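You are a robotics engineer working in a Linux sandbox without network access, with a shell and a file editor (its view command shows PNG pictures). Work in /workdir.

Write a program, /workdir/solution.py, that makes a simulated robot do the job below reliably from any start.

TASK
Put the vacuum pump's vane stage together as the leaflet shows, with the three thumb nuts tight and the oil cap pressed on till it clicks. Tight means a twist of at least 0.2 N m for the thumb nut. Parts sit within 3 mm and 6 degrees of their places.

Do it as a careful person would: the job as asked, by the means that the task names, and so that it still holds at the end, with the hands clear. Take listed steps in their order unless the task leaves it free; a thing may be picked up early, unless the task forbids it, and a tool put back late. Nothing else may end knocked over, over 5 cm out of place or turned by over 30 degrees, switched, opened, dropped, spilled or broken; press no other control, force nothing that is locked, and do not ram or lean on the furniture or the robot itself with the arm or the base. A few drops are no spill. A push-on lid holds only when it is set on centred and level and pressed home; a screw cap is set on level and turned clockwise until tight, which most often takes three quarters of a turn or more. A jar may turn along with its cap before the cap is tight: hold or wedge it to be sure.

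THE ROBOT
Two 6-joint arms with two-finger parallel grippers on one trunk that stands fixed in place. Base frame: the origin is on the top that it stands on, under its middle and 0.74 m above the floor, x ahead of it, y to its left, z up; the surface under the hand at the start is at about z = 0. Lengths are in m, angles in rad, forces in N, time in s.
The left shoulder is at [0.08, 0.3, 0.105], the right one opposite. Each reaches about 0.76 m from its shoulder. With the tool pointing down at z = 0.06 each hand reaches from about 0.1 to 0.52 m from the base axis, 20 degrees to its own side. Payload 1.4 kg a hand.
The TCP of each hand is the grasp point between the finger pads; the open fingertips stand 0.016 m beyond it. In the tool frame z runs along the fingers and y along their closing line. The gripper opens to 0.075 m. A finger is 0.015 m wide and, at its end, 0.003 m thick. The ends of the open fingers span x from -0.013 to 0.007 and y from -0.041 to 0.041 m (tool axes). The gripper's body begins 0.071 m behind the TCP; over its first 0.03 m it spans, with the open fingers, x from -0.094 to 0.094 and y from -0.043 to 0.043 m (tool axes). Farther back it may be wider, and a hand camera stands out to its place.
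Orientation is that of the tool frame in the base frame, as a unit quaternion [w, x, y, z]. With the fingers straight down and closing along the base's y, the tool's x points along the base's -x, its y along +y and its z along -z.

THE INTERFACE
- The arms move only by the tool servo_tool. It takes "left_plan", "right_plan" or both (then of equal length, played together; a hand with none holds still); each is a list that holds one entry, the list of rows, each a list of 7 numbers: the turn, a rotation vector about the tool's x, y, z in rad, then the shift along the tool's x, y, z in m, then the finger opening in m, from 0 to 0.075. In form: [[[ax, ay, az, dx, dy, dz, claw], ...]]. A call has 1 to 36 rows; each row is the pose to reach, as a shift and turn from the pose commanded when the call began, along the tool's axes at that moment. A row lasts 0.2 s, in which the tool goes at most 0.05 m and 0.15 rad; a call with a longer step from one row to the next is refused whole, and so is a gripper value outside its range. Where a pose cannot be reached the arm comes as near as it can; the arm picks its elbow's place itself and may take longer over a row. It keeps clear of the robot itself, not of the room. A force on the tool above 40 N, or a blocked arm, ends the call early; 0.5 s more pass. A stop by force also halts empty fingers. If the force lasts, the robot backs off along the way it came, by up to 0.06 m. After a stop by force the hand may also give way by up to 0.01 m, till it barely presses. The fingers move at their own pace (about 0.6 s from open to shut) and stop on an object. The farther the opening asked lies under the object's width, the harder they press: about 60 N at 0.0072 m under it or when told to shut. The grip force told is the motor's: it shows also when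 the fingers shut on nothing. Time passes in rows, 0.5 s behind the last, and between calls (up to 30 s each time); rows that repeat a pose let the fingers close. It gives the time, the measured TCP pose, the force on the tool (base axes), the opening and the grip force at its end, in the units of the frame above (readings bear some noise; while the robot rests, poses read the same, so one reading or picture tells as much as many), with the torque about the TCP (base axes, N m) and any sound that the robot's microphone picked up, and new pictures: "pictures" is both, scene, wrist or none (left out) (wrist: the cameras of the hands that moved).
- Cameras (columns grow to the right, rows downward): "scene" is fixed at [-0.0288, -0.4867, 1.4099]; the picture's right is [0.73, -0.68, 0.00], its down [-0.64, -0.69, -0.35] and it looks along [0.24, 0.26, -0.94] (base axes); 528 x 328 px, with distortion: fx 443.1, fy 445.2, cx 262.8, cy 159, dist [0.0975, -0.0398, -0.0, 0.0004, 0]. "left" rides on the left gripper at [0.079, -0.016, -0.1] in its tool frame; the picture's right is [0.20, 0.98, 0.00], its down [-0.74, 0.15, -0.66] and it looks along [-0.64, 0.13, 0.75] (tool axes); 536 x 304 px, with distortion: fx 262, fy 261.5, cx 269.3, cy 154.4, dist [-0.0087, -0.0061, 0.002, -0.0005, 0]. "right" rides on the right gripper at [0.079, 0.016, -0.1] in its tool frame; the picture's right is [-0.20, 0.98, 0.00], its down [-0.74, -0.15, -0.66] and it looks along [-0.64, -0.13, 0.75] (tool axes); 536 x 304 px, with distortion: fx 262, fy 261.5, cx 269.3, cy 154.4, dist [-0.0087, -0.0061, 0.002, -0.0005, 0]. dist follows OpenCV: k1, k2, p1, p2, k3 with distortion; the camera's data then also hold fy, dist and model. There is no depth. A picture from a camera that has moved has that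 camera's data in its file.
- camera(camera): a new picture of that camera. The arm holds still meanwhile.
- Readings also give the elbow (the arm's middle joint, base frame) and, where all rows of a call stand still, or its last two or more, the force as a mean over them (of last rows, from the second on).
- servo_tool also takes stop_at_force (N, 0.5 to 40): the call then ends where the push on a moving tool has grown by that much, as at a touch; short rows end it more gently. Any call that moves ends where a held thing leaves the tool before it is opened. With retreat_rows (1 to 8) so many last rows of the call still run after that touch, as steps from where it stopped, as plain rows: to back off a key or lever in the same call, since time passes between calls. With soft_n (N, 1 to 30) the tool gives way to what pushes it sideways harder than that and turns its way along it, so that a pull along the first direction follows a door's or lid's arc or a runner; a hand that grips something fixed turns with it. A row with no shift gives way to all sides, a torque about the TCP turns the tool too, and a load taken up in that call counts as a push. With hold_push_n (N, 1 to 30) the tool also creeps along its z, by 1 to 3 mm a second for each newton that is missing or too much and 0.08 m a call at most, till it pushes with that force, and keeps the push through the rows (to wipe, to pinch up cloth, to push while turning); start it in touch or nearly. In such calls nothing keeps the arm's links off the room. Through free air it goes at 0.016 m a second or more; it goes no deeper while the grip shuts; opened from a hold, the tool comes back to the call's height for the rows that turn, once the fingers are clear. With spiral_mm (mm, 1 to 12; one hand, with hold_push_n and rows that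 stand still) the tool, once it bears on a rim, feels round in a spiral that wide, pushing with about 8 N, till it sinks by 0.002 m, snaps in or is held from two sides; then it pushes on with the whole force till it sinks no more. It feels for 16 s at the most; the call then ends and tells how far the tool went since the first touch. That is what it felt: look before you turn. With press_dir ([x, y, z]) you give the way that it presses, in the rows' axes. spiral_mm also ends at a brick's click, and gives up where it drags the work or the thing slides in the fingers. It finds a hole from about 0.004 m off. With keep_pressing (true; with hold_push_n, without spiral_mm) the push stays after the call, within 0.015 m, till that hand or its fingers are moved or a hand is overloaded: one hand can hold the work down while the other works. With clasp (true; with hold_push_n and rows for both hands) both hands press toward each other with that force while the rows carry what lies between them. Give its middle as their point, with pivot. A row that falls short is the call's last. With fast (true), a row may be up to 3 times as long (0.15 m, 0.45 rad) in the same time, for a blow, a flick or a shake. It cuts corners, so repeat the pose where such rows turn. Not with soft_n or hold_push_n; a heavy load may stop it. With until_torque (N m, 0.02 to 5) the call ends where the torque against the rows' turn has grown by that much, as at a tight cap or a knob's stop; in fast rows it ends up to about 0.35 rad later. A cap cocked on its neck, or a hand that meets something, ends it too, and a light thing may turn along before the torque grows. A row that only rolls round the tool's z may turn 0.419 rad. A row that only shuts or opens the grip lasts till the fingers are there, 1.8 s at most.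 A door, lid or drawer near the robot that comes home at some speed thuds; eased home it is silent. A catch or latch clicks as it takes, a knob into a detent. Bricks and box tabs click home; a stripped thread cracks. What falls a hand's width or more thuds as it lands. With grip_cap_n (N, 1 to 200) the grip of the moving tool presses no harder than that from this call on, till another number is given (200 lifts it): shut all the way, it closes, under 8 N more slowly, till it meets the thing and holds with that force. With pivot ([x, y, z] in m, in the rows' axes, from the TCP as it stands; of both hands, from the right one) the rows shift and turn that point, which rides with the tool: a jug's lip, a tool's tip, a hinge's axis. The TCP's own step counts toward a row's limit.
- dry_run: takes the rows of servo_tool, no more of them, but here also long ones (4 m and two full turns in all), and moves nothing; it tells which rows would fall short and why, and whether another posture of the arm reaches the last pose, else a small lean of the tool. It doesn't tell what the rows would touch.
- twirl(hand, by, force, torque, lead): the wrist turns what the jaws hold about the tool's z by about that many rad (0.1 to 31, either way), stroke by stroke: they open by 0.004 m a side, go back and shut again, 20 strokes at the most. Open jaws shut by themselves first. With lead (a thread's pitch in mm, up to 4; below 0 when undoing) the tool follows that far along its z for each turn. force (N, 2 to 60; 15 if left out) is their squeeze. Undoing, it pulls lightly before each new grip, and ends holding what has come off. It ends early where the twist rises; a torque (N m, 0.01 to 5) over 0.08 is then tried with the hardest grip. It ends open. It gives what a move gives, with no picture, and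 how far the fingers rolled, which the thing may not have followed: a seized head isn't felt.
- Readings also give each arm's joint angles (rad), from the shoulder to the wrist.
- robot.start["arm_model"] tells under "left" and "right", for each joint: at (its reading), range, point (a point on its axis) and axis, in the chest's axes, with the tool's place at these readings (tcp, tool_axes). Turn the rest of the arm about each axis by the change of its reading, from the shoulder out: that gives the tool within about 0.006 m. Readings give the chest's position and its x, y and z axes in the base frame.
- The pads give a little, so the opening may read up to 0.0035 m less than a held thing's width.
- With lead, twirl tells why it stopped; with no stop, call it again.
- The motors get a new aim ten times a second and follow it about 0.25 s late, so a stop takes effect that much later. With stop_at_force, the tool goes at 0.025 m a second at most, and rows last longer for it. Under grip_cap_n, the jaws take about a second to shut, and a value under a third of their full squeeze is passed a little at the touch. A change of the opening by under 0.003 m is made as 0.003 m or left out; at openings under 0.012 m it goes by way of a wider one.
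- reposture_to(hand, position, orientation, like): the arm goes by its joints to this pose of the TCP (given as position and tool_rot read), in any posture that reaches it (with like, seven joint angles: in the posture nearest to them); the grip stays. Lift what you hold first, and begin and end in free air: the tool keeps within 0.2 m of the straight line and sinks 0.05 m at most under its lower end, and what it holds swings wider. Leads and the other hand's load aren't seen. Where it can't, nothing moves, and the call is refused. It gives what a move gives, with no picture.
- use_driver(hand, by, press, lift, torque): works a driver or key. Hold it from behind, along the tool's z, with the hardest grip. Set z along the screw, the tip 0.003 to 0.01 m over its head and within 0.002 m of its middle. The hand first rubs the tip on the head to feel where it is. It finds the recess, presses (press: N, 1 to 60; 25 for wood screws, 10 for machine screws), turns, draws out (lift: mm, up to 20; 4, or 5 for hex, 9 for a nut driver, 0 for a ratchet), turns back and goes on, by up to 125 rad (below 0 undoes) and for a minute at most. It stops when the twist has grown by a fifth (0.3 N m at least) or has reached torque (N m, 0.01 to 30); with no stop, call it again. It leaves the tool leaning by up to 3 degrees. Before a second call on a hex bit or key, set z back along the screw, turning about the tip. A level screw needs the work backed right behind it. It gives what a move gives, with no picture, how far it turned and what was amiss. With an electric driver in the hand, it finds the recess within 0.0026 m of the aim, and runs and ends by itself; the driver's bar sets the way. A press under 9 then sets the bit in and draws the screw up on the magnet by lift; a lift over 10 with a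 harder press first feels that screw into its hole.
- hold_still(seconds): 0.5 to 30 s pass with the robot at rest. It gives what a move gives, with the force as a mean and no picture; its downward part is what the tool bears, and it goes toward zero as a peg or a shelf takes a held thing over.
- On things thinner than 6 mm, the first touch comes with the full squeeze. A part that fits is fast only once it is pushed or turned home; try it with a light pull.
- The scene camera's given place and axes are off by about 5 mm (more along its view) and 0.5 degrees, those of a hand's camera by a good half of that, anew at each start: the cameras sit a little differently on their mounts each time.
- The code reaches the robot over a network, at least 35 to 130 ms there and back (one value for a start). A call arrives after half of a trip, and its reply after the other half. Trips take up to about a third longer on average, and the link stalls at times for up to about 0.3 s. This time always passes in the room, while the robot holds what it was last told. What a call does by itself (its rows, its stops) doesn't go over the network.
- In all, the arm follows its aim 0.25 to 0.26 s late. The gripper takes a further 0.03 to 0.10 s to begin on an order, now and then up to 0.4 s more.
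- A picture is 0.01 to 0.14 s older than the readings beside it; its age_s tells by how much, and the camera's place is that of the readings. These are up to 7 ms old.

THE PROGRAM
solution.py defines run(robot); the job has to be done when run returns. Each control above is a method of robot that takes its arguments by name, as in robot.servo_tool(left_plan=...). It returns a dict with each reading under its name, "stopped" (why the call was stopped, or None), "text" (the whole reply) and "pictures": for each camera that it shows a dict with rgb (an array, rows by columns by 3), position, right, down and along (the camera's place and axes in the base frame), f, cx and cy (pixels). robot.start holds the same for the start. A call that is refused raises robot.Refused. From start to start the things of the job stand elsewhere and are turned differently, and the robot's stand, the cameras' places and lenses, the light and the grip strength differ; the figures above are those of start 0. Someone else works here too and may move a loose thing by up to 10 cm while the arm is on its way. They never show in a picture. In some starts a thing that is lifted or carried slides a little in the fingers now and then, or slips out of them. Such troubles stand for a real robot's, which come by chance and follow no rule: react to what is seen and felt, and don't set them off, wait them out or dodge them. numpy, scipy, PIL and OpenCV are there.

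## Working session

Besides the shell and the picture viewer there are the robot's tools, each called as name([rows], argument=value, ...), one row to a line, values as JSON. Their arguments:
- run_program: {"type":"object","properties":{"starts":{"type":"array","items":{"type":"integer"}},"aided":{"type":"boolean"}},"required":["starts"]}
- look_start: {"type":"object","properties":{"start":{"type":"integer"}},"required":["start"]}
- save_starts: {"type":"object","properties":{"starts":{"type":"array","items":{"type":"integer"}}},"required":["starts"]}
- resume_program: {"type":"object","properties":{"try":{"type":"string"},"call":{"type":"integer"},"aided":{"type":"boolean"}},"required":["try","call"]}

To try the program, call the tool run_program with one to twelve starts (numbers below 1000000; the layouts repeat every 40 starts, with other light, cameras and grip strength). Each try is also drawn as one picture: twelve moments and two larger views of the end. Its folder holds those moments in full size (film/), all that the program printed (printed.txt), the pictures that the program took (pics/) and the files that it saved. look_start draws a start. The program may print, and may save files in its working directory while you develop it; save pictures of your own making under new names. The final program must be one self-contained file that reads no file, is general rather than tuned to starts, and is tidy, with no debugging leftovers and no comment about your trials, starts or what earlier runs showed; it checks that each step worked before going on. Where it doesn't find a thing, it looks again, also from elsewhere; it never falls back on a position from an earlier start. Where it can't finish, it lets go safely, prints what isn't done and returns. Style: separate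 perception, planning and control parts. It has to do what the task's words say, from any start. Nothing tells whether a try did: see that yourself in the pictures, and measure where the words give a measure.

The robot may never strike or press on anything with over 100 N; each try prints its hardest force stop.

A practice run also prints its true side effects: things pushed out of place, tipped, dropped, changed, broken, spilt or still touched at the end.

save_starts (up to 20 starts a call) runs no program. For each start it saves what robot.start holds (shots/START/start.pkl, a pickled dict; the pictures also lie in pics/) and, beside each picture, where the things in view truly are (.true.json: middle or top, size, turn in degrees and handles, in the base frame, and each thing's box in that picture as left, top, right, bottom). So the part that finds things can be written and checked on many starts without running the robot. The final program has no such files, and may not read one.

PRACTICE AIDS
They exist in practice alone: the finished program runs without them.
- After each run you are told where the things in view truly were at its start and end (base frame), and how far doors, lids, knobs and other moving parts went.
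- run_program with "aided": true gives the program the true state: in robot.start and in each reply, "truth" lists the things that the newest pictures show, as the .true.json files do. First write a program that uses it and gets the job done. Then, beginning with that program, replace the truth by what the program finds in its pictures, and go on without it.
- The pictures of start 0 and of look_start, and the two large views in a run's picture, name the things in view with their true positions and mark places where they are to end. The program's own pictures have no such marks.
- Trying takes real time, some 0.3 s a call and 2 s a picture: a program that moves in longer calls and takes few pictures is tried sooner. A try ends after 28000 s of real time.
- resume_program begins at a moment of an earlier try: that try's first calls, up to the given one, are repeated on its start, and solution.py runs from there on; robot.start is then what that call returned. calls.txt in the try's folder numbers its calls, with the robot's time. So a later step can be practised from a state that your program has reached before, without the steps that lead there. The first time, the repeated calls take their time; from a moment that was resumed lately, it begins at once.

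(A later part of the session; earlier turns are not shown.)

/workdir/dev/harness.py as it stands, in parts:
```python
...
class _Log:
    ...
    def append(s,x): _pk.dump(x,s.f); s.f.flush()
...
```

```bash
cd /workdir && cat src/50_planning.py
```

```text
# ======================================================================================
# Planning: free space, routes, and the choice of arm and grip
# ======================================================================================

PARKED = np.array([-0.8, -0.25, 1.55, 1.4, np.pi / 2, 0])
TUCKED = np.array([-0.45, 1.2, 1.4, np.pi / 2, 0])  # all joints but the first, so that the arm swings past the mast
HAND_BULK = np.array([[0, 0, -0.03], [-0.04, 0, -0.09], [0.04, 0, -0.09]])
EASY_LOW = np.maximum(JOINT_LOW, [-2.3, -0.5, 0.55, -2, 0.5, -3])
NATURAL_DOWN = unit(np.array([0.176, 0, 1]))  # in the tool frame, as the hand works best leaning a little
APPROACH = 0.03  # the height from which the fingers come down on a thing
LETTING_GO = np.array([0, 0.005])  # how much wider than a thing the fingers are, before and after
LEAFLET_BERTH = 0.012  # it is only ever seen from afar
BACK_OF_BENCH = Hull([(x, y, z) for x, top in ((0.49, 0.14), (0.58, 0.19), (2, 0.19))  # bins and cans may stand there
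                      for y in (-2, 2) for z in (-1, top)])


class Seat:
    """A place for a thing, in the frame of the thing that takes it. Heights count from that place: the
    thing meets the first rim at mouth, and the fingers let go at release. push is in N."""

    def __init__(self, kind, parent, local, mouth=0.0, release=0.0, push=0.0):
        self.kind, self.parent, self.local, self.push = kind, parent, local, push
        self.mouth, self.release, self.entry = mouth * MM, release * MM, (mouth + 16) * MM
        self.thing, self.done = None, False

    def pose(self, height=0.0):
        return shift(0, 0, height) @ (np.eye(4) if self.parent is None else self.parent.pose()) @ self.local

    def expect(self, height, doubt_mm):
        """Puts the estimate of its thing in line with it, at about a height."""
        self.thing.put(self.parent, self.local @ shift(0, 0, height), spread(1, 1, 0.6, doubt_mm))

    def offset(self, thing):
        """The turn and shift from the seat to the thing along the base's axes, less the turn that a round
        thing doesn't show."""
        T = inverse(self.pose()) @ thing.pose()
        return np.kron(np.eye(2), self.pose()[:3, :3]) @ untwist(T @ spin(Z, -yaw_of(T)) if thing.kind.round else T)


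def ease(q):
    """Like joint_margin, but it also keeps the arm from folding onto itself or stretching straight."""
    return np.minimum(joint_margin(q), np.nan_to_num((q - EASY_LOW).min(-1), nan=-1.0))


def is_parked(hand):
    return abs(hand.q - PARKED).max() < 0.1


def between(waypoints, step=0.03):
    """Joint vectors along straight lines through the waypoints, the first one included."""
    parts = [np.asarray(waypoints[:1])]
    for a, b in zip(waypoints, waypoints[1:]):
        parts.append(np.linspace(a, b, int(abs((b - a) * [1, 1, 1, 0.7, 0.6, 0.4]).max() / step) + 2)[1:])
    return np.concatenate(parts)


class Planner:
    def __init__(self, world, seed):
        self.world, self.random = world, np.random.default_rng(seed)

    @staticmethod
    def link_spheres(points):
        """Spheres along the upper arm, the forearm and the wrist."""
        centres = [points[..., a, :] + t * (points[..., a + 1, :] - points[..., a, :])
                   for a, ts in ((1, (0.25, 0.5, 0.75, 1)), (2, (0.25, 0.5, 0.75, 1)), (3, (1,))) for t in ts]
        return np.stack(centres, -2), np.full(len(centres), 0.045)

    @staticmethod
    def with_load(hand, spheres, ignore, pad):
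        """Some spheres of a hand, and more on the skin of what it holds."""
        if hand.held is None or hand.held is ignore:
            return spheres
        skin = apply(hand.held.local, hand.held.shape.skin)
        return np.r_[spheres, np.c_[skin, np.full(len(skin), pad)]]

    def elbow_room(self, hand, q, ignore=None):
        """The least distance of the hand from its own upper arm, and of both from the stand."""
        T, points, _ = hand.chain.links(q)
        guard = self.with_load(hand, guard_spheres(hand.camera_y), ignore, 0.015)
        centres, upper_arm = apply(T, guard[:, :3]), np.linspace(points[:, 1], points[:, 2], 14, axis=1)
        distance = np.minimum(norm(centres[:, :, None] - upper_arm[:, None]).min(2) - 0.03, STAND.distance(centres))
        links, radii = self.link_spheres(points)
        return np.minimum((distance - guard[:, 3]).min(1), (STAND.solids[0].distance(links) - radii).min(1))

    def spheres(self, hand, q, gap, ignore=None):
        """The centres and radii of spheres along the forearm, the hand and its load."""
        T, points, _ = hand.chain.links(q + hand.error(q))
        own = self.with_load(hand, hand_spheres(gap, hand.camera_y), ignore, 0)
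        links, link_radii = self.link_spheres(points)
        return np.concatenate([apply(T, own[:, :3]), links[:, 3:]], 1), np.r_[own[:, 3], link_radii[3:]]

    def room_at_back(self, hand, q, gap):
        """How far the arm stays out of the back of the bench."""
        centres, radii = self.spheres(hand, q, gap)
        return (BACK_OF_BENCH.distance(centres) - radii).min(1)

    def clearance(self, hand, q, gap, ignore=None, alone=False, table=True):
        """The least distance of the arm and its load from the table, the things and the other arm."""
        centres, radii = self.spheres(hand, q, gap, ignore)
        least = (centres[..., 2] - radii).min(1) if table else np.ones(len(q))
        for other in () if alone else set(self.world.hands.values()) - {hand}:
            T_other, points, _ = other.chain.links(other.q)
            bulk = np.r_[self.link_spheres(points)[0], apply(T_other, HAND_BULK)]
            least = np.minimum(least, (norm(centres[:, :, None] - bulk) - radii[:, None] - 0.075).min((1, 2)))
        for thing in self.world.things:
            if thing is not hand.held and thing is not ignore:
                local = apply(inverse(thing.pose()), centres)
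                near = norm(local - thing.shape.middle) - radii < thing.shape.radius + 0.03
                if near.any():
                    distance = np.ones(near.shape)
                    distance[near] = thing.shape.distance(local[near]) - LEAFLET_BERTH * (thing.kind is LEAFLET)
                    least = np.minimum(least, (distance - radii).min(1))
        return least

    def may_open(self, hand, opening):
        """Whether the fingers have room to go to another opening where they are."""
        rooms = [self.clearance(hand, hand.q[None], gap, alone=True, table=False)[0]
                 for gap in np.linspace(hand.gap, opening, 6)]
        return min(rooms) > min(0.004, rooms[0] - MM)

    @staticmethod
    def raised(hand, q, height):
        """The joints with the tool lifted by shoulder and elbow alone."""
        q = q.copy()
        for _ in range(4):
            J = hand.chain.jacobian(q, hand.chain.tool(q)[:3, 3])[3:, 1:3]
            q[1:3] += np.linalg.solve(J.T @ J + 1e-3 * np.eye(2), J.T @ Z * height / 4)
        return np.clip(q, EASY_LOW + 0.03, JOINT_HIGH - 0.03)

    def is_free(self, hand, path, gap, care, shy):
        """Whether the path keeps its distance from all else, or near its ends no less than there. A shy one
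        also keeps out of the back of the bench."""
        tcp = hand.chain.tool(path)[:, :3, 3]
        leeway = [0.2 * care * np.maximum(norm(tcp - tcp[k]) - 0.03, 0) - 0.002 / care for k in (0, -1)]

        def enough(room, wanted):
            return (room >= np.minimum(care * wanted, np.minimum(room[0] + leeway[0], room[-1] + leeway[1]))).all()
        return ((not shy or enough(self.room_at_back(hand, path, gap) / 2, 0.005))
                and enough(self.elbow_room(hand, path), 0.025) and enough(self.clearance(hand, path, gap), 0.014))

    def route(self, hand, goal, gap):
        """A free path of joint vectors from where the arm is to the goal."""
        ways = [[self.raised(hand, hand.q + share * (goal - hand.q), h) for h in (0.03, 0.06, 0.1, 0.15, 0.22)]
                for share in (0, 0.5, 1)]
        detours = [[]] + [[via] for via in ways[0] + ways[1] + ways[2]]
        detours += [[a, b] for a in ways[0] + ways[1] for b in ways[2]]
        detours.sort(key=lambda vias: len(between([hand.q, *vias, goal])))
        detours.append([ways[0][1], np.r_[hand.q[0], TUCKED], np.r_[goal[0], TUCKED], ways[2][1]])
        detours.append(detours[-1][1:3])
        for _ in range(60):
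            via = self.raised(hand, (hand.q + goal) / 2 + self.random.normal(0, [0.4, 0.4, 0.3, 0.4, 0.2, 0.6]), 0.12)
            detours.append([ways[0][1]] * self.random.integers(2) + [via] + [ways[2][1]] * self.random.integers(2))
        for (care, shy), vias in itertools.product(((1.0, True), (1.0, False), (0.5, False)), detours):
            path = between([hand.q, *vias, goal])
            if self.is_free(hand, path, gap, care, shy):
                return path
        raise Trouble("there is no free way for the arm")

    def ways_out(self, hand):
        """Short paths out of a cramped posture that come no nearer to any thing, the roomiest first."""
        steps = self.random.normal(0, [0.08, 0.06, 0.08, 0.1, 0.1, 0.15], (400, 1, 6))
        paths = hand.q + steps * np.linspace(0, 1, 5)[:, None]
        clear = self.clearance(hand, paths.reshape(-1, 6), hand.gap).reshape(-1, 5)
        merit = self.elbow_room(hand, paths.reshape(-1, 6)).reshape(-1, 5).mean(1) + np.minimum(clear[:, -1], 0.02) / 2
        usable = (clear.min(1) > min(clear[0, 0] - MM, 0.014)) & (joint_margin(paths[:, -1]) > 0)
        return paths[usable][np.argsort(-merit[usable])[:40]]

    def cost(self, hand, tools, rises, gaps, ignore, least=-0.002, leeway=0.0):
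        """How awkward each tool pose is, if the tool also has to reach the rises straight above it. It needs a least
        clearance at one or more openings; a leeway (in rad) lets it come nearer to the limits of joints and lean."""
        q = np.array([hand.joints_for(shift(0, 0, rise) @ tools) for rise in rises])
        margin, lean = ease(q).min(0), angle_between(tools[..., :3, :3] @ NATURAL_DOWN, -Z)
        cost, usable = np.full(margin.shape, np.inf), (margin > 0.07 - leeway) & (lean < 58 * DEG + leeway)
        if usable.any():
            room = np.min([self.clearance(hand, q[0][usable], gap, ignore, alone=True)
                           for gap in np.atleast_1d(gaps)], axis=0)
            elbow_room = np.min([self.elbow_room(hand, level[usable], ignore) for level in q], axis=0)
            strain = 30 * np.maximum(0.25 - margin[usable], 0) ** 2 + 4000 * np.maximum(0.03 - elbow_room, 0) ** 2
            tightness = 0.004 / (np.clip(room, 0, 0.012) + 0.001) - 3000 * np.minimum(room, 0)
            intrusion = -20 * np.minimum(self.room_at_back(hand, q[0][usable], np.max(gaps)), 0)
            enough = (room > least) & (elbow_room > least / 2 - 0.004)
            cost[usable] = np.where(enough, strain + tightness + intrusion + lean[usable] ** 2, np.inf)
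        return cost

    def grip_costs(self, hand, thing, seat=None):
        """The cost of each grip on a thing, where it is or in a seat. Rows: its turns; columns: its grips."""
        kind, cost = thing.kind, thing.kind.costs / 2
        T = seat.pose(seat.release) if seat else thing.pose()
        rise, play, least = (seat.entry - seat.release, LETTING_GO, 0.0) if seat else (APPROACH, 0.007, -0.002)
        if seat is None and hand in thing.barred:
            cost[thing.barred[hand]] = np.inf
        if seat is None and thing.misses >= 3 and thing.is_small_and_loose():
            cost[:] = np.inf
        if kind.round:  # across its axis, the fingers can always close level
            cost[abs(kind.grips[:, :3, 1] @ T[2, :3]) > abs(kind.grips[:, 2, 1]) + 0.14] = np.inf
        if kind is RING and abs(T[2, 2]) < 0.6:  # on edge, no finger gets into it from above
            cost[kind.widths < 0.015] = np.inf
        for width, aside in np.unique(np.c_[kind.widths, kind.asides], axis=0):
            same, aside = (kind.widths == width) & (kind.asides == aside), 0 if seat else aside
            tools = T @ kind.grips[same] @ shift(0, aside, 0)
            cost[same] += self.cost(hand, tools, (0, rise), width + 2 * abs(aside) + play, thing, least)
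        return cost.reshape(len(kind.turns), -1)

    def grips(self, things, seat):
        """The ways to carry one of the things to a seat in one grip, best first: (thing, hand, grip index)."""
        options = []
        for hand in self.world.hands.values():
            picking = np.array([self.grip_costs(hand, thing) for thing in things])
            if np.isfinite(picking).any():
                cost = (picking + self.grip_costs(hand, things[0], seat).min(0)).reshape(len(things), -1)
                options += [(cost[i, k], things[i], hand, k) for i, k in np.argwhere(np.isfinite(cost))]
        return [option[1:] for option in sorted(options, key=lambda option: option[0])]

    def free_places(self, thing, near):
        """Places on the table with room for a thing, in the order of their detour on its way to a point."""
        places = np.mgrid[0.2:0.48:0.03, -0.5:0.51:0.03, 0:1].reshape(3, -1).T
        room = np.minimum(STAND.distance(places + 0.003 * Z), self.world.distance(places + 0.003 * Z, but=thing))
        places = places[room > thing.shape.radius + 0.03]
        return places[np.argsort(norm(places - thing.middle()) + norm(places - near))]

    def spare_seat(self, thing, seat):
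        """A free place on the table, standing or lying, that the thing can be brought to and from which it
        gets to its seat with the least fuss."""
        def holds(where):
            return np.concatenate([self.grip_costs(hand, thing, where).min(0) for hand in self.world.hands.values()])

        def seats(rests):
            return [Seat(kind, None, shift(place) @ spin(Z, self.random.uniform(0, 2 * np.pi)) @ rest)
                    for place in places for rest in rests]
        kind, held = thing.kind, isinstance(thing.parent, Hand)
        places = self.free_places(thing, (seat or thing).pose()[:3, 3])[:80:2]
        steady = seats(kind.rests[:2])
        spares = steady + seats(kind.topples)
        there = np.array([holds(spare) for spare in spares])
        onward, transfer = (there + (holds(seat) if seat else 0)).min(1), (there[:, None] + there).min(2)
        onward[len(steady):] = 20
        for _ in range(2):
            onward = np.minimum(onward, (transfer + onward).min(1) + 3)
        total = onward + (0 if held else (there + holds(None)).min(1))
        if held:  # failing all else, it is let down as it hangs in the fingers
            x, y, z = thing.pose()[2, :3]
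            as_it_hangs = kind.resting(np.arctan2(np.hypot(x, y), z), np.arctan2(x, y))
            for spare in [spares[k] for k in np.argsort(total)] + seats([as_it_hangs]):
                if self.best_turn(thing.parent, spare) is not None:
                    return spare
        elif np.isfinite(total.min()):
            return spares[total.argmin()]
        thing.barred, thing.misses = {}, 0
        raise Trouble("there is no way to grip it")

    def rough_grips(self, thing):
        """Tool poses, from the middle of a thing in a tight spot, at which the wide open fingers only just
        get round its top, best first: (hand, pose). One finger may be close to it and the other far off,
        and both may stop a little short of its middle."""
        yaw, pitch, roll = self.random.uniform([0, -48, -8], [360, 65, 8], (6000, 3)).T * DEG
        side, short = self.random.integers(-1, 2, len(yaw)), self.random.choice([0, 0.003, 0.006], len(yaw))
        tools = spin(Z, yaw) @ spin(X, roll) @ spin(Y, -pitch) @ DOWN
        along, across = spin(Z, yaw)[:, :3, 0], spin(Z, yaw)[:, :3, 1]
        skin = apply(thing.pose(), thing.shape.skin) - thing.middle()
        half_width, short = abs(skin @ across.T).max(0), np.minimum(short, 0.55 * abs(skin @ along.T).max(0))
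        beside = across * (side * (half_width + 0.004))[:, None] - along * (short * np.sign(pitch))[:, None]
        height = max(skin[:, 2].max() - 0.007, skin[:, 2].min() + 0.002)
        tools = shift(beside + height * Z) @ tools @ shift(-FINGER_TIP.mean(0) - np.outer(side, Y) * WIDE_OPEN / 2)
        hands = list(self.world.hands.values())
        cost = np.array([self.cost(hand, shift(thing.middle()) @ tools, (0, APPROACH), WIDE_OPEN, thing, 0.0)
                         for hand in hands])
        cost += 100 * (half_width + short) + self.random.uniform(0, 0.3, cost.shape)
        best = np.argsort(cost, axis=None)[:min(30, np.isfinite(cost).sum())]
        return [(hands[h], tools[k]) for h, k in zip(*np.unravel_index(best, cost.shape))]

    def fingertips_on(self, hand, thing):
        """The pose in the thing at which the shut fingertips touch the highest place of its top."""
        crown = thing.kind.crowns[apply(thing.pose(), thing.kind.crowns)[:, 2].argmax()]
        cost = self.cost(hand, thing.pose() @ shift(crown + 0.002 * Z) @ FINGERTIPS, (0, APPROACH), 0.0, thing)
        if np.isinf(cost.min()):
            raise Trouble("the fingertips cannot get on top of it")
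        return shift(crown) @ FINGERTIPS[(cost + abs(FINGERTIPS[:, 2, 0])).argmin()]

    def viewpoint(self, hand, point, distance, unlike=(), axis=Z):
        """A tool pose from which the camera sees a point well: from above, along an axis, and from
        another side than before. Where there is no room, it stays a little farther off."""
        yaw, pitch, farther = np.array(list(itertools.product(ALL_ROUND, PITCHES, (0, 0.025, 0.05)))).T
        tools = spin(Z, yaw * DEG) @ spin(Y, -pitch * DEG) @ DOWN
        rays = tools[:, :3, :3] @ hand.camera.local[:3, :3] @ unit(np.array([0, -0.28, 1]))
        tools[:, :3, 3] = point - tools[:, :3, :3] @ hand.camera.local[:3, 3] - (distance + farther[:, None]) * rays
        cost = self.cost(hand, tools, (0,), WIDE_OPEN, None, 0.035) + 80 * farther
        cost += angle_between(rays, -Z) ** 2 + 1.2 * (1 - (rays @ axis) ** 2)
        cost += 0.1 * np.nan_to_num(abs(hand.joints_for(tools) - hand.q).max(1))
        for eye in unlike:
            cost += 3 * np.exp(-(angle_between(rays, point - eye) / 0.4) ** 2)
        return tools[cost.argmin()] if np.isfinite(cost.min()) else None

    def stroke(self, nut, seat):
        """A hand, and a long clockwise run of grips on a nut that it can sweep through, in the seat's frame."""
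        options = []
        for grips, hand in itertools.product(NUT_SWEEPS, self.world.hands.values()):
            free = self.cost(hand, seat.pose() @ grips, (0, APPROACH), NUT_OPENING, nut, 0.003) < 2.5
            run = max(np.split(grips, np.flatnonzero(~free)), key=len)[1:]
            options.append((hand, run[max(0, len(run) - 36) // 2:][:36]))
        hand, run = max(options, key=lambda option: min(len(option[1]), 30) - is_parked(option[0]))
        if len(run) < 6:
            raise Trouble("the fingers have no room to turn it")
        return hand, run

    def best_turn(self, hand, seat):
        """The turn in the seat that suits the hand that holds the thing; None if it is out of reach."""
        thing = hand.held
        tools = seat.pose(seat.release) @ thing.kind.turns @ inverse(thing.local)
        cost = self.cost(hand, tools, (0, seat.entry - seat.release), hand.gap + LETTING_GO, thing, -0.003, leeway=0.07)
        return thing.kind.turns[cost.argmin()] if np.isfinite(cost.min()) else None


class Reach:
    """One way for a hand to take a thing: how wide it opens, the height from which it comes down, which
    is clear of all around, and the room that the fingers have on the way."""

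    def __init__(self, planner, thing, hand, k):
        self.planner, self.thing, self.hand, self.k = planner, thing, hand, k
        plays = np.arange(0.002, 0.0081, 0.0015)
        gaps = np.minimum(thing.kind.widths[k] + 2 * (abs(thing.kind.asides[k]) + plays), WIDE_OPEN)
        self.opening = gaps[np.minimum([self.room_at([0], gap)[0] for gap in gaps], plays).argmax()]
        heights = np.arange(6) * APPROACH / 2
        rooms = self.room_at(heights, self.opening)
        best = 2 + np.minimum(rooms[2:], 0.012).argmax()
        self.height, self.room = heights[best], rooms[:best + 1].min()

    def pose(self, height=0.0):
        kind = self.thing.kind
        return shift(0, 0, height) @ self.thing.pose() @ kind.grips[self.k] @ shift(0, kind.asides[self.k], 0)

    def joints(self, heights):
        return self.hand.joints_for(shift(np.outer(heights, Z)) @ self.pose())

    def room_at(self, heights, gap):
        q = self.joints(heights)
        room = self.planner.clearance(self.hand, np.nan_to_num(q), gap, self.thing, alone=True, table=False)
        return np.where(ease(q) > 0, room, -1)


class Lookout:
    """Chooses from where to look for things: high postures in which the camera looks nearly straight down."""

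    def __init__(self, world, planner):
        self.world, self.planner = world, planner
        cells = np.mgrid[0:0.7:0.025, -0.8:0.81:0.025, 0.02:0.03].reshape(3, -1).T
        reach = np.min([norm(cells - hand.chain.base) for hand in world.hands.values()], axis=0)
        self.cells = cells[(reach < 0.68) & (STAND.distance(cells) > 0.02)]
        hand = world.hands["left"]
        q = planner.random.uniform([-1.9, -0.4, 1.0, 0.9, 0.7, -1.95], [0.9, 0.4, 2.0, 1.45, 2.4, 1.95], (30000, 6))
        tool = hand.chain.tool(q)
        self.postures = q[(abs(tool[:, 2, 3] - 0.32) < 0.05) & (tool[:, 1, 3] > 0.02)
                          & ((tool @ hand.camera.local)[:, 2, 2] < -0.85)][:400]

    @staticmethod
    def close_to(point):
        """The place where a thing was lost, and a ring of places to which it may have rolled."""
        ring = point + 0.15 * spin(Z, np.arange(7) * 2 * np.pi / 7)[:, :3, 0]
        return [point, *ring[in_work_area(ring)]]

    def expectation(self, near=None):
        """How likely each cell is to hold a missing thing: close to where it was, or among the others."""
        known = [thing.pose()[:2, 3] for thing in self.world.things if thing.parent is None]
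        middle = np.mean([(0.3, 0.0)] * 2 + known, axis=0)
        likely = np.exp(-0.5 * norm((self.cells[:, :2] - middle) / [0.3, 0.4]) ** 2)
        return likely if near is None else likely + 200 * np.exp(-0.5 * (norm(self.cells - near) / 0.08) ** 2)

    def coverage(self, hand, q, kinds):
        """For each kind, posture and cell: how well a thing that stands there would show, from 0 to 1."""
        cameras = hand.pose_at(q) @ hand.camera.local
        seen = (self.cells - cameras[:, None, :3, 3]) @ cameras[:, :3, :3]
        room, sharpness = room_in_view(seen), np.clip((0.66 - norm(seen)) / 0.16, 0, 1)
        return sharpness * [np.clip((room - min(kind.shape.radius, 0.07)) / 0.04 + 0.3, 0, 1) for kind in kinds]

    def next_view(self, kinds, wanted):
        """The hand and posture that show most of the wanted cells for the least travel."""
        options = []
        for hand in self.world.hands.values():
            gain = np.einsum("kpc,kc->p", self.coverage(hand, self.postures, kinds), wanted)
            gain *= np.minimum(self.planner.clearance(hand, self.postures, 0.0, alone=True),
                               self.planner.elbow_room(hand, self.postures)) > 0.04
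            gain /= 1 + 0.06 * abs(self.postures - hand.q).max(1) + 0.3 * is_parked(hand)
            options.append((gain.max(), hand, self.postures[gain.argmax()]))
        return max(options, key=lambda option: option[0])[1:]
```

```bash
cd /workdir && grep -n "STAND\b" src/*.py | head -20; sed -n '/^def stand_shape/,/^$/p;/^STAND/,/^$/p;/^def leaflet_shape/,/^$/p;/^def rack_shape/,/^$/p;/^def nut_shape/,/^$/p;/^def pin_shape/,/^$/p' src/20_shapes.py; dev/tr 77:786 44 140 | cut -c1-170 | head -90; cat dev/res.py; cat dev/cp.py
```

```text
src/20_shapes.py:308:STAND = stand_shape()
src/35_world.py:278:        places = places[(room_in_view(apply(inverse(camera), places)) > -0.01) & (STAND.distance(places) > 0.012)]
src/35_world.py:305:        room = min(self.distance(middle, size=0.7 * kind.shape.radius)[0], STAND.distance(middle)[0] + 0.01)
src/50_planning.py:81:        distance = np.minimum(norm(centres[:, :, None] - upper_arm[:, None]).min(2) - 0.03, STAND.distance(centres))
src/50_planning.py:83:        return np.minimum((distance - guard[:, 3]).min(1), (STAND.solids[0].distance(links) - radii).min(1))
src/50_planning.py:217:        room = np.minimum(STAND.distance(places + 0.003 * Z), self.world.distance(places + 0.003 * Z, but=thing))
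src/50_planning.py:347:        self.cells = cells[(reach < 0.68) & (STAND.distance(cells) > 0.02)]
def pin_shape():
    s = Shape()
    s.cylinder(0, 0, 3.92, 0.8, 33, foot=True)
    s.circle(0, 0, 34, 3.1)
    return s.finish()

def nut_shape():
    s = Shape()
    s.cylinder(0, 0, 8.5, 0, 11.3, top=False, foot=True)
    s.cylinder(0, 0, 13, 11.3, 22, top=False, foot=True)
    s.circle(0, 0, 22, 12.4)
    s.circle(0, 0, 22, 4.35)
    s.circle(0, 0, 0, 4.35)
    return s.finish()

def rack_shape(width, length, height, foot_length):
    s = Shape()
    s.block(-width, width, -length, length, 4, height)
    s.block(-12, 12, -foot_length, foot_length, 0, 4, uprights=False)
    return s.finish()

def leaflet_shape():
    """A board that leans back on a prop."""
    s = Shape()
    s.solids.append(Hull(np.array([(x, y, z) for y in (-210, 210) for x, z in ((-96, 0), (96, 0), (96, 265))]) * MM))
    s.line((-96, -210, 1), (96, -210, 265), (96, 210, 265), (-96, 210, 1), (-96, -210, 1))
    return s.finish()

def stand_shape():
    """The mast between the arms, and their feet."""
    s = Shape()
    s.cylinder(0, 0, 20, 0, 700)
    s.cylinder(0, 0, 36, 0, 60)
    for y in (-300, 300):
        s.cylinder(60, y, 28, 0, 130)
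        s.solids.append(Hull([np.array([60 + r * np.cos(a), y + r * np.sin(a) + 71 * np.sign(np.sin(a)), z]) * MM
                              for a in np.arange(1, 16, 2) * np.pi / 8 for r, z in ((25, 0), (25, 48), (12, 64))]))
    return s.finish()

STAND = stand_shape()
[44]   dry every row is in reach
[44] grip dowel pin left yaw 89 pitch 10 10 8 aside 0.0 open 24 room 9 0.03
[45] at grip [-0.3  -0.24 -0.07  0.87 -0.24  1.06]
[45] at grip [-0.3  -0.24 -0.07  5.74 -0.02 30.66]
[47] at grip [-0.22 -0.19  0.61  0.79  1.12  2.36]
[48] at grip [ 0.27 -0.24  0.02  0.34  0.16 -0.27]
[49] gap 6.5 8.0
[50]   servo_tool left rows 7 t 145.1 gap 0.0 F [0.3, 0.0, -0.3] M [0.04, 0.0, -0.05] stopped in row 7 (left hand): the held thing left the tool; the commanded pose is no
[50] TROUBLE it slipped out of the fingers
[58] found dowel pin 0.96 88 [354.1 279.3   3.9] [-0.94  0.34 -0.  ] -110
[62] MOVED dowel pin
[62] TROUBLE it is not where it seemed to be
[65] found dowel pin 0.95 76 [ 46.8 276.6   3.9] [-0.98  0.21  0.  ] -102
[69]   servo_tool right rows 30 t 191.3 gap 0.0749 F [-0.8, -4.5, -0.4] M [-0.04, -0.04, -0.06]  {'right hand out of reach, approached as far as the arm can': 'row 28 (ro
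[69] TROUBLE there is no way to grip it
[72]   servo_tool right rows 7 t 200.7 gap 0.0749 F [-0.5, -4.0, -2.5] M [0.03, -0.01, 0.01]  {'right hand out of reach, approached as far as the arm can': 'row 3 (row 3:
[74]   dry every row is in reach
[74] edging away [-0.21  0.05  0.08  0.01  0.1   0.17]
[76]   servo_tool right rows 10 t 207.3 gap 0.0749 F [-0.6, -5.2, -1.9] M [0.0, 0.0, -0.02]  {'right hand out of reach, approached as far as the arm can': 'row 8 (row 8: 
[76] MOVED dowel pin
[76] TROUBLE it is not where it seemed to be
[80]   servo_tool right rows 6 t 213.2 gap 0.0 F [1.1, 4.1, 1.8] M [-0.02, 0.02, 0.02]  {'right hand out of reach, approached as far as the arm can': 'row 4 (row 4: the a
[82] found dowel pin 0.84 36 [  9.9 381.1   3.9] [-0.21  0.98  0.  ] -168
[86]   dry every row is in reach
[86] fish out dowel pin left [ 10. 381.   4.] [-16.74   3.06 132.59   8.93  20.86  14.74]
[86] doubt dowel pin 8.711141162429183
[86] doubt dowel pin 8.711141162429183
[86] doubt dowel pin 8.711141162429183
[87]   servo_tool left rows 18 t 235.7 gap 0.0749 F [0.5, 0.1, 1.2] M [-0.05, 0.03, -0.02]  {'left hand out of reach, approached as far as the arm can': "row 16 (row 16: 
[87] at grip [ 0.03  0.68 -0.95 18.23 11.4  20.73]
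[89]   servo_tool left rows 7 t 237.7 gap 0.0749 F [-0.5, 1.4, 0.0] M [-0.04, -0.05, 0.0]  {'left hand out of reach, approached as far as the arm can': "row 3 (row 3: the
[89] at grip [ 0.43  0.25 -0.82 11.75  7.26 13.8 ]
[91]   servo_tool left rows 6 t 239.5 gap 0.0749 F [-0.1, 2.2, 0.5] M [0.02, -0.03, 0.05]  {'left hand out of reach, approached as far as the arm can': "row 2 (row 2: the
[91] at grip [ 0.19  0.31 -1.02 11.11  6.13 11.41]
[93]   servo_tool left rows 6 t 241.3 gap 0.0749 F [-0.4, 1.2, 1.1] M [-0.03, -0.05, -0.01]  {'left hand out of reach, approached as far as the arm can': "row 2 (row 2: t
[93] at grip [ 0.3   0.35 -0.96 11.5   5.86 11.34]
[95]   servo_tool left rows 6 t 243.2 gap 0.0749 F [-1.4, 1.1, 0.3] M [-0.06, -0.01, -0.02]  {'left hand out of reach, approached as far as the arm can': "row 2 (row 2: t
[95] at grip [ 0.23  0.4  -1.01 11.77  5.94 11.39]
[95] at grip [ 0.23  0.4  -1.01  8.49  6.72 26.01]
[97]   servo_tool left rows 7 t 245.0 gap 0.0749 F [0.6, 1.2, -0.4] M [-0.01, 0.0, 0.06]  {'left hand out of reach, approached as far as the arm can': "row 2 (row 2: the 
[97] at grip [ 0.23  0.48 -1.01  8.51  6.57 25.9 ]
[99]   servo_tool left rows 7 t 246.8 gap 0.0749 F [-1.2, 1.2, 0.8] M [-0.03, -0.01, 0.02]  {'left hand out of reach, approached as far as the arm can': "row 2 (row 2: th
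[99] at grip [ 0.22  0.55 -1.02  8.62  6.52 25.67]
[101]   servo_tool left rows 7 t 248.6 gap 0.0749 F [-0.9, 1.0, 0.1] M [-0.03, -0.03, 0.05]  {'left hand out of reach, approached as far as the arm can': "row 2 (row 2: t
[101] at grip [ 0.18  0.67 -1.03  9.21  6.93 25.87]
[103] TROUBLE the fingers missed it
[105] TROUBLE there is no way to grip it
[107] TROUBLE there is no way to grip it
[109] TROUBLE there is no way to grip it
[111] TROUBLE there is no way to grip it
[113] TROUBLE there is no way to grip it
[115] TROUBLE there is no way to grip it
[117] TROUBLE there is no way to grip it
[119] TROUBLE there is no way to grip it
[121] TROUBLE there is no way to grip it
[123] TROUBLE there is no way to grip it
[125] TROUBLE there is no way to grip it
[125] Traceback (most recent call last):
  File "solution.py", line 2641, in dev_run
    job.complete(seat); job.log.append(seat); say('DONE',seat.kind.name);  checkpoint(job)
    ~~~~~~~~~~~~^^^^^^
  File "solution.py", line 2061, in complete
    self.persist(seat.kind.name, step, seat)
    ~~~~~~~~~~~~^^^^^^^^^^^^^^^^^^^^^^^^^^^^
  File "solution.py", line 2075, in persist
    raise Impasse(f"{name}: giving up")
<run_path>.Impasse: dowel pin: giving up

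[127]   camera right rows 0 t None gap None F None M None  {'taken': ''}
def _first(job):
    t,=job.world.all(_K); job.world.picked_from[_K]=[t.pose()]; job.world.lose(t); job.world.lost_near=np.array(_NEAR); NCALL[0]=_N; open('n0','w').write(str(_N))
    for a in job.arms.values():
        a.command=None; a.take(a.robot.start); a.opening=a.hand.gap
    job.back_off(None)
_K,_N,_NEAR,_CP=RING,120,(.16,.11,.03),'/workdir/runs/062_start659/cp113.pkl'
def run(robot): dev_run(robot,_CP,_first,stop=lambda job,seat: len(job.log)>=4)
import sys,glob,pickle; sys.path.insert(0,'/workdir/dev')
from view import *
def job_at(run,n):
    r,_,st=str(run).partition(':'); d=glob.glob(f'/workdir/runs/{int(r):03d}_start{st or "*"}')[0]
    ns=[int(f.split('cp')[-1][:-4]) for f in glob.glob(d+'/cp*.pkl')]; n=max(k for k in ns if k<=n)
    class U(pickle.Unpickler):
        def persistent_load(s,n): return eval('sol.'+n)
    job=U(open(f'{d}/cp{n}.pkl','rb')).load()
    for h in job.world.hands.values(): h.camera_y=-.0164*h.chain.side
    return job
np.set_printoptions(precision=2,suppress=True,linewidth=200)
```

```bash
cd /workdir && python dev/view.py 77:786 58 60 61 62 -s 1.1 -c 2; cat dev/view.py | head -60; cat dev/lostrep.py; cat dev/picrep.py; cat dev/pm.py
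```

```text
import sys,pickle; sys.path.insert(0,'/workdir/dev'); sys.path.insert(0,'/workdir/tmp')
from sol import *
import sol
from mont import mont
KIND={v.name:v for v in vars(sol).values() if isinstance(v,Kind)}
def load(run):
    import glob
    r,_,st=str(run).partition(':')
    import os
    d=glob.glob(f'/workdir/runs/{int(r):03d}_start{st or "*"}')[0]
    if os.path.exists(d+'/log.pkl'): return pickle.load(open(d+'/log.pkl','rb'))
    def items(f):
        f=open(f,'rb'); out=[]
        while True:
            try: out.append(pickle.load(f))
            except Exception: return out
    LOG=items(d+'/calls.pkl'); LOG[0][1]['n0']=int(open(d+'/n0').read()) if os.path.exists(d+'/n0') else 0
    return LOG,items(d+'/events.pkl')
def picof(LOG,n):
    off=getattr(LOG,'off',0); P=LOG[n][2]['pictures']; h=[k for k in P if k!='scene'][0]; return P[h],h
def blockers(e):
    return [((KIND[n].shape if n else finger_shape(e['gap'],-.0164 if e['hand']=='left' else .0164)),P) for n,P in e['blockers']]
def show(LOG,EV,n,s=1.5,w=800,h=456,at=None,marks=True,n0=0,gamma=.8):
    p,hand=picof(LOG,n-n0); pic=Picture(p,48); c=np.array([268,152.])
    E=[e for e in EV if e['ev']=='sight' and e['n']==n]
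    if at is not None:
        c=pic.project(apply(inverse(Hand(Belief(),hand).camera.local),np.array([[0,0,at]])))[0]
    M=np.array([[-s,0,w/2+c[0]*s],[0,-s,h/2+c[1]*s]],float)
    im=cv2.warpAffine((255*(p['rgb'][:,:,::-1]/255.)**gamma).astype(np.uint8),M,(w,h),flags=cv2.INTER_LANCZOS4)
    for e in E if marks else []:
        o=Outline(pic,KIND[e['name']].shape,e['fit'],blockers(e))
        col=(0,0,255) if e['support']<.45 else (0,255,255) if e['held'] else (0,200,0)
        for u in o.at(e['fit'])[0]@M[:,:2].T+M[:,2]: cv2.circle(im,(int(u[0]*4),int(u[1]*4)),3,col,-1,cv2.LINE_AA,2)
    cv2.putText(im,str(n),(4,16),0,.55,(255,0,255),2); return im
if __name__=='__main__':
    import argparse
    a=argparse.ArgumentParser(); a.add_argument('run'); a.add_argument('ns',nargs='+',type=int); a.add_argument('-s',type=float,default=1.2); a.add_argument('-z',type=float); a.add_argument('-c',type=int,default=3); a.add_argument('-n',action='store_true'); a.add_argument('-W',type=int); a.add_argument('-H',type=int)
    a=a.parse_args(); LOG,EV=load(a.run); n0=LOG[0][1].get('n0',0)
    w,h=(int(536*a.s),int(304*a.s)) if a.z is None else (a.W or 520,a.H or 420)
    mont([show(LOG,EV,n,a.s,w,h,None if a.z is None else a.z*MM,not a.n,n0) for n in a.ns if isinstance(LOG[n-n0][2],dict) and set(LOG[n-n0][2].get("pictures") or ())-{"scene"}],a.c,1,'/workdir/tmp/a.png')
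"""usage: run cp from to kind : feed logged pictures to a checkpoint world with the kind lost, try discover on each"""
from cp import *
import time
def go(run,cp,a,b,name,show=False):
    LOG,EV=load(run); job=job_at(run,cp); w=job.world; kind=KIND[name]; N=[0]
    def tr(what,*x):
        if what=='found': print(N[0],what,*x)
    sol.trace=tr
    for t in w.all(kind):
        if not t.fitted: w.lose(t); break
    for n in range(cp+1,b+1):
        r=LOG[n][2]; N[0]=n
        if LOG[n][0] in('camera','dry_run') or isinstance(r,str): continue
        for h in w.hands.values(): h.moved_to(read_joints(r,h)); h.gap=r[h.name+'_finger_gap']
        P=[k for k in r.get('pictures') or {} if k!='scene']
        if P and n>=a:
            w.look(w.hands[P[0]],r['pictures'][P[0]]); t0=time.time()
            t=w.discover(kind)
            if t: w.things.remove(t)
            print(n,'pic',(w.viewer.camera.pose()[:3,3]*1e3).round(),f'{time.time()-t0:.1f}s') if show else 0
if __name__=='__main__': go(sys.argv[1],*map(int,sys.argv[2:5]),sys.argv[5],len(sys.argv)>6)
from cp import *
import json,os
def pictures(run):
    r,_,st=run.partition(':'); d=glob.glob(f'/workdir/runs/{int(r):03d}_start{st}')[0]
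    for f in sorted(glob.glob(d+'/pics/*.png')):
        n,h=os.path.basename(f)[:-4].split('_')
        if h=='scene' or int(n)==0: continue
        j=json.load(open(f[:-3]+'json')); j['rgb']=cv2.imread(f)[...,::-1].copy()
        yield int(n),h,j
def picrep(run,last,verbose=True,seed=0,quiet=False):
    rng=np.random.default_rng(seed)
    w=World(); nominal={h:w.hands[h].camera.local.copy() for h in w.hands}; N=[0]
    def tr(what,*a):
        if what=='sight':
            hand,thing,fit,T,cov=a; d=untwist(inverse(T)@fit.T)
            if verbose: print(N[0],f'     see {thing.name[:9]:9s} sup {fit.support:.2f} len {fit.length:4.0f} chi {fit.surprise(T,cov):5.1f}',np.r_[d[:3]/DEG,d[3:]/MM].round(1))
        elif not quiet: print(N[0],what,*a)
    sol.trace=tr
    for view,(n,h,j) in enumerate(pictures(run),-2):
        if n>last: break
        N[0]=f'{n}{h[0]}'; hand=w.hands[h]
        cam=pose(Rotation.from_matrix(np.c_[j['right'],j['down'],j['along']]).as_matrix(),j['position'])
        hand.moved_to(hand.chain.joints(cam@inverse(nominal[h]))+rng.normal(0,4e-4*(seed>0),6)); hand.gap=0.075 if view<0 else 0.0
        w.look(hand,j)
        if view<0: continue
        missing=lambda:[k for k,c in ON_THE_TABLE.items() if len(w.all(k))<c]
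        for kind in missing():
            if kind is LEAFLET and view>=8: continue
            w.lenience[kind]=kind.lenience*np.interp(view,(3,9,24),(0,.65,1))
            while kind in missing() and w.discover(kind): pass
        if not missing(): print('all found at',n); break
    for h in w.hands.values(): quiet or print(h.name,(h.errors[:2]/DEG).round(1).tolist())
    return w
if __name__=='__main__': picrep(sys.argv[1],int(sys.argv[2]),seed=int((sys.argv+[0])[3]))
import glob,cv2,numpy as np,os,sys
r,_,st=sys.argv[1].partition(':'); d=glob.glob(f'/workdir/runs/{int(r):03d}_start{st}')[0]
a,b=int(sys.argv[2]),int(sys.argv[3]); step=int(sys.argv[4]) if len(sys.argv)>4 else 1
fs=sorted(glob.glob(d+'/pics/*.png'),key=lambda f:int(os.path.basename(f).split('_')[0]))
sel=[f for f in fs if a<=int(os.path.basename(f).split('_')[0])<=b and 'scene' not in f][::step][:16]
ims=[]
for f in sel:
    im=cv2.resize(cv2.imread(f),(375,213),interpolation=cv2.INTER_AREA); n,h=os.path.basename(f).split('_'); cv2.putText(im,n+h[0],(5,205),0,0.7,(0,0,255),2); ims.append(im)
while len(ims)%4: ims.append(ims[0]*0)
cv2.imwrite('/workdir/tmp/a.png',np.vstack([np.hstack(ims[i:i+4]) for i in range(0,len(ims),4)]))
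```

View /workdir/tmp/a.png

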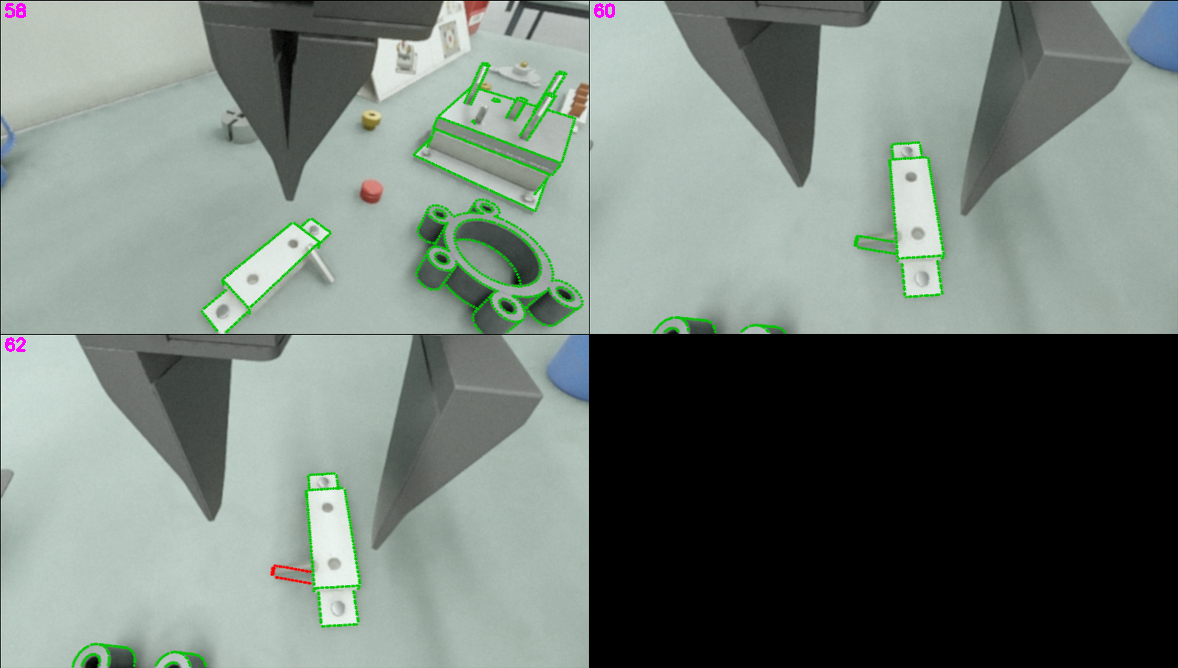

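```bash
cd /workdir && python - <<'E'
import cv2,numpy as np,glob
d='runs/073_start798/pics/'
ims=[]
for n in (233,238,240,247):
    f=glob.glob(d+f'{n:03d}_*.png')[0]; im=cv2.imread(f); cv2.putText(im,f.split('/')[-1],(5,295),0,0.6,(0,0,255),2); ims.append(im)
cv2.imwrite('tmp/a.png',np.vstack([np.hstack(ims[:2]),np.hstack(ims[2:])]))
E
cat runs/073_start798/printed.txt | head; ls runs/073_start798/pics | awk -F_ '$1>215 && $1<262' | grep png | tr '\n' ' '; ls runs/073_start798 runs/077_start798 | head -40; tail -5 runs/073_start798/calls.txt | cut -c1-200
```

```text
thumb nut: it slipped out of the fingers
thumb nut: it slipped out of the fingers
found no thumb nut
Not done: 3 x thumb nut, 1 x oil cap.
217_right.png 218_right.png 222_right.png 225_right.png 228_right.png 230_right.png 232_right.png 233_right.png 238_right.png 240_right.png 242_right.png 244_right.png 247_right.png 249_right.png 250_right.png 251_right.png 253_right.png 255_right.png 257_right.png 260_right.png runs/073_start798:
calls.txt
film
film.png
pics
printed.txt
solution.py

runs/077_start798:
calls.pkl
calls.txt
cp115.pkl
cp130.pkl
cp144.pkl
cp161.pkl
cp174.pkl
cp188.pkl
cp20.pkl
cp293.pkl
cp397.pkl
cp40.pkl
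cp493.pkl
cp502.pkl
cp510.pkl
cp539.pkl
cp58.pkl
cp79.pkl
events.pkl
film
film.png
pics
printed.txt
solution.py
trace.txt
351 889.1 s servo_tool
352 890.3 s reposture_to
353 893.9 s servo_tool
354 895.2 s reposture_to
355 900.9 s servo_tool
```

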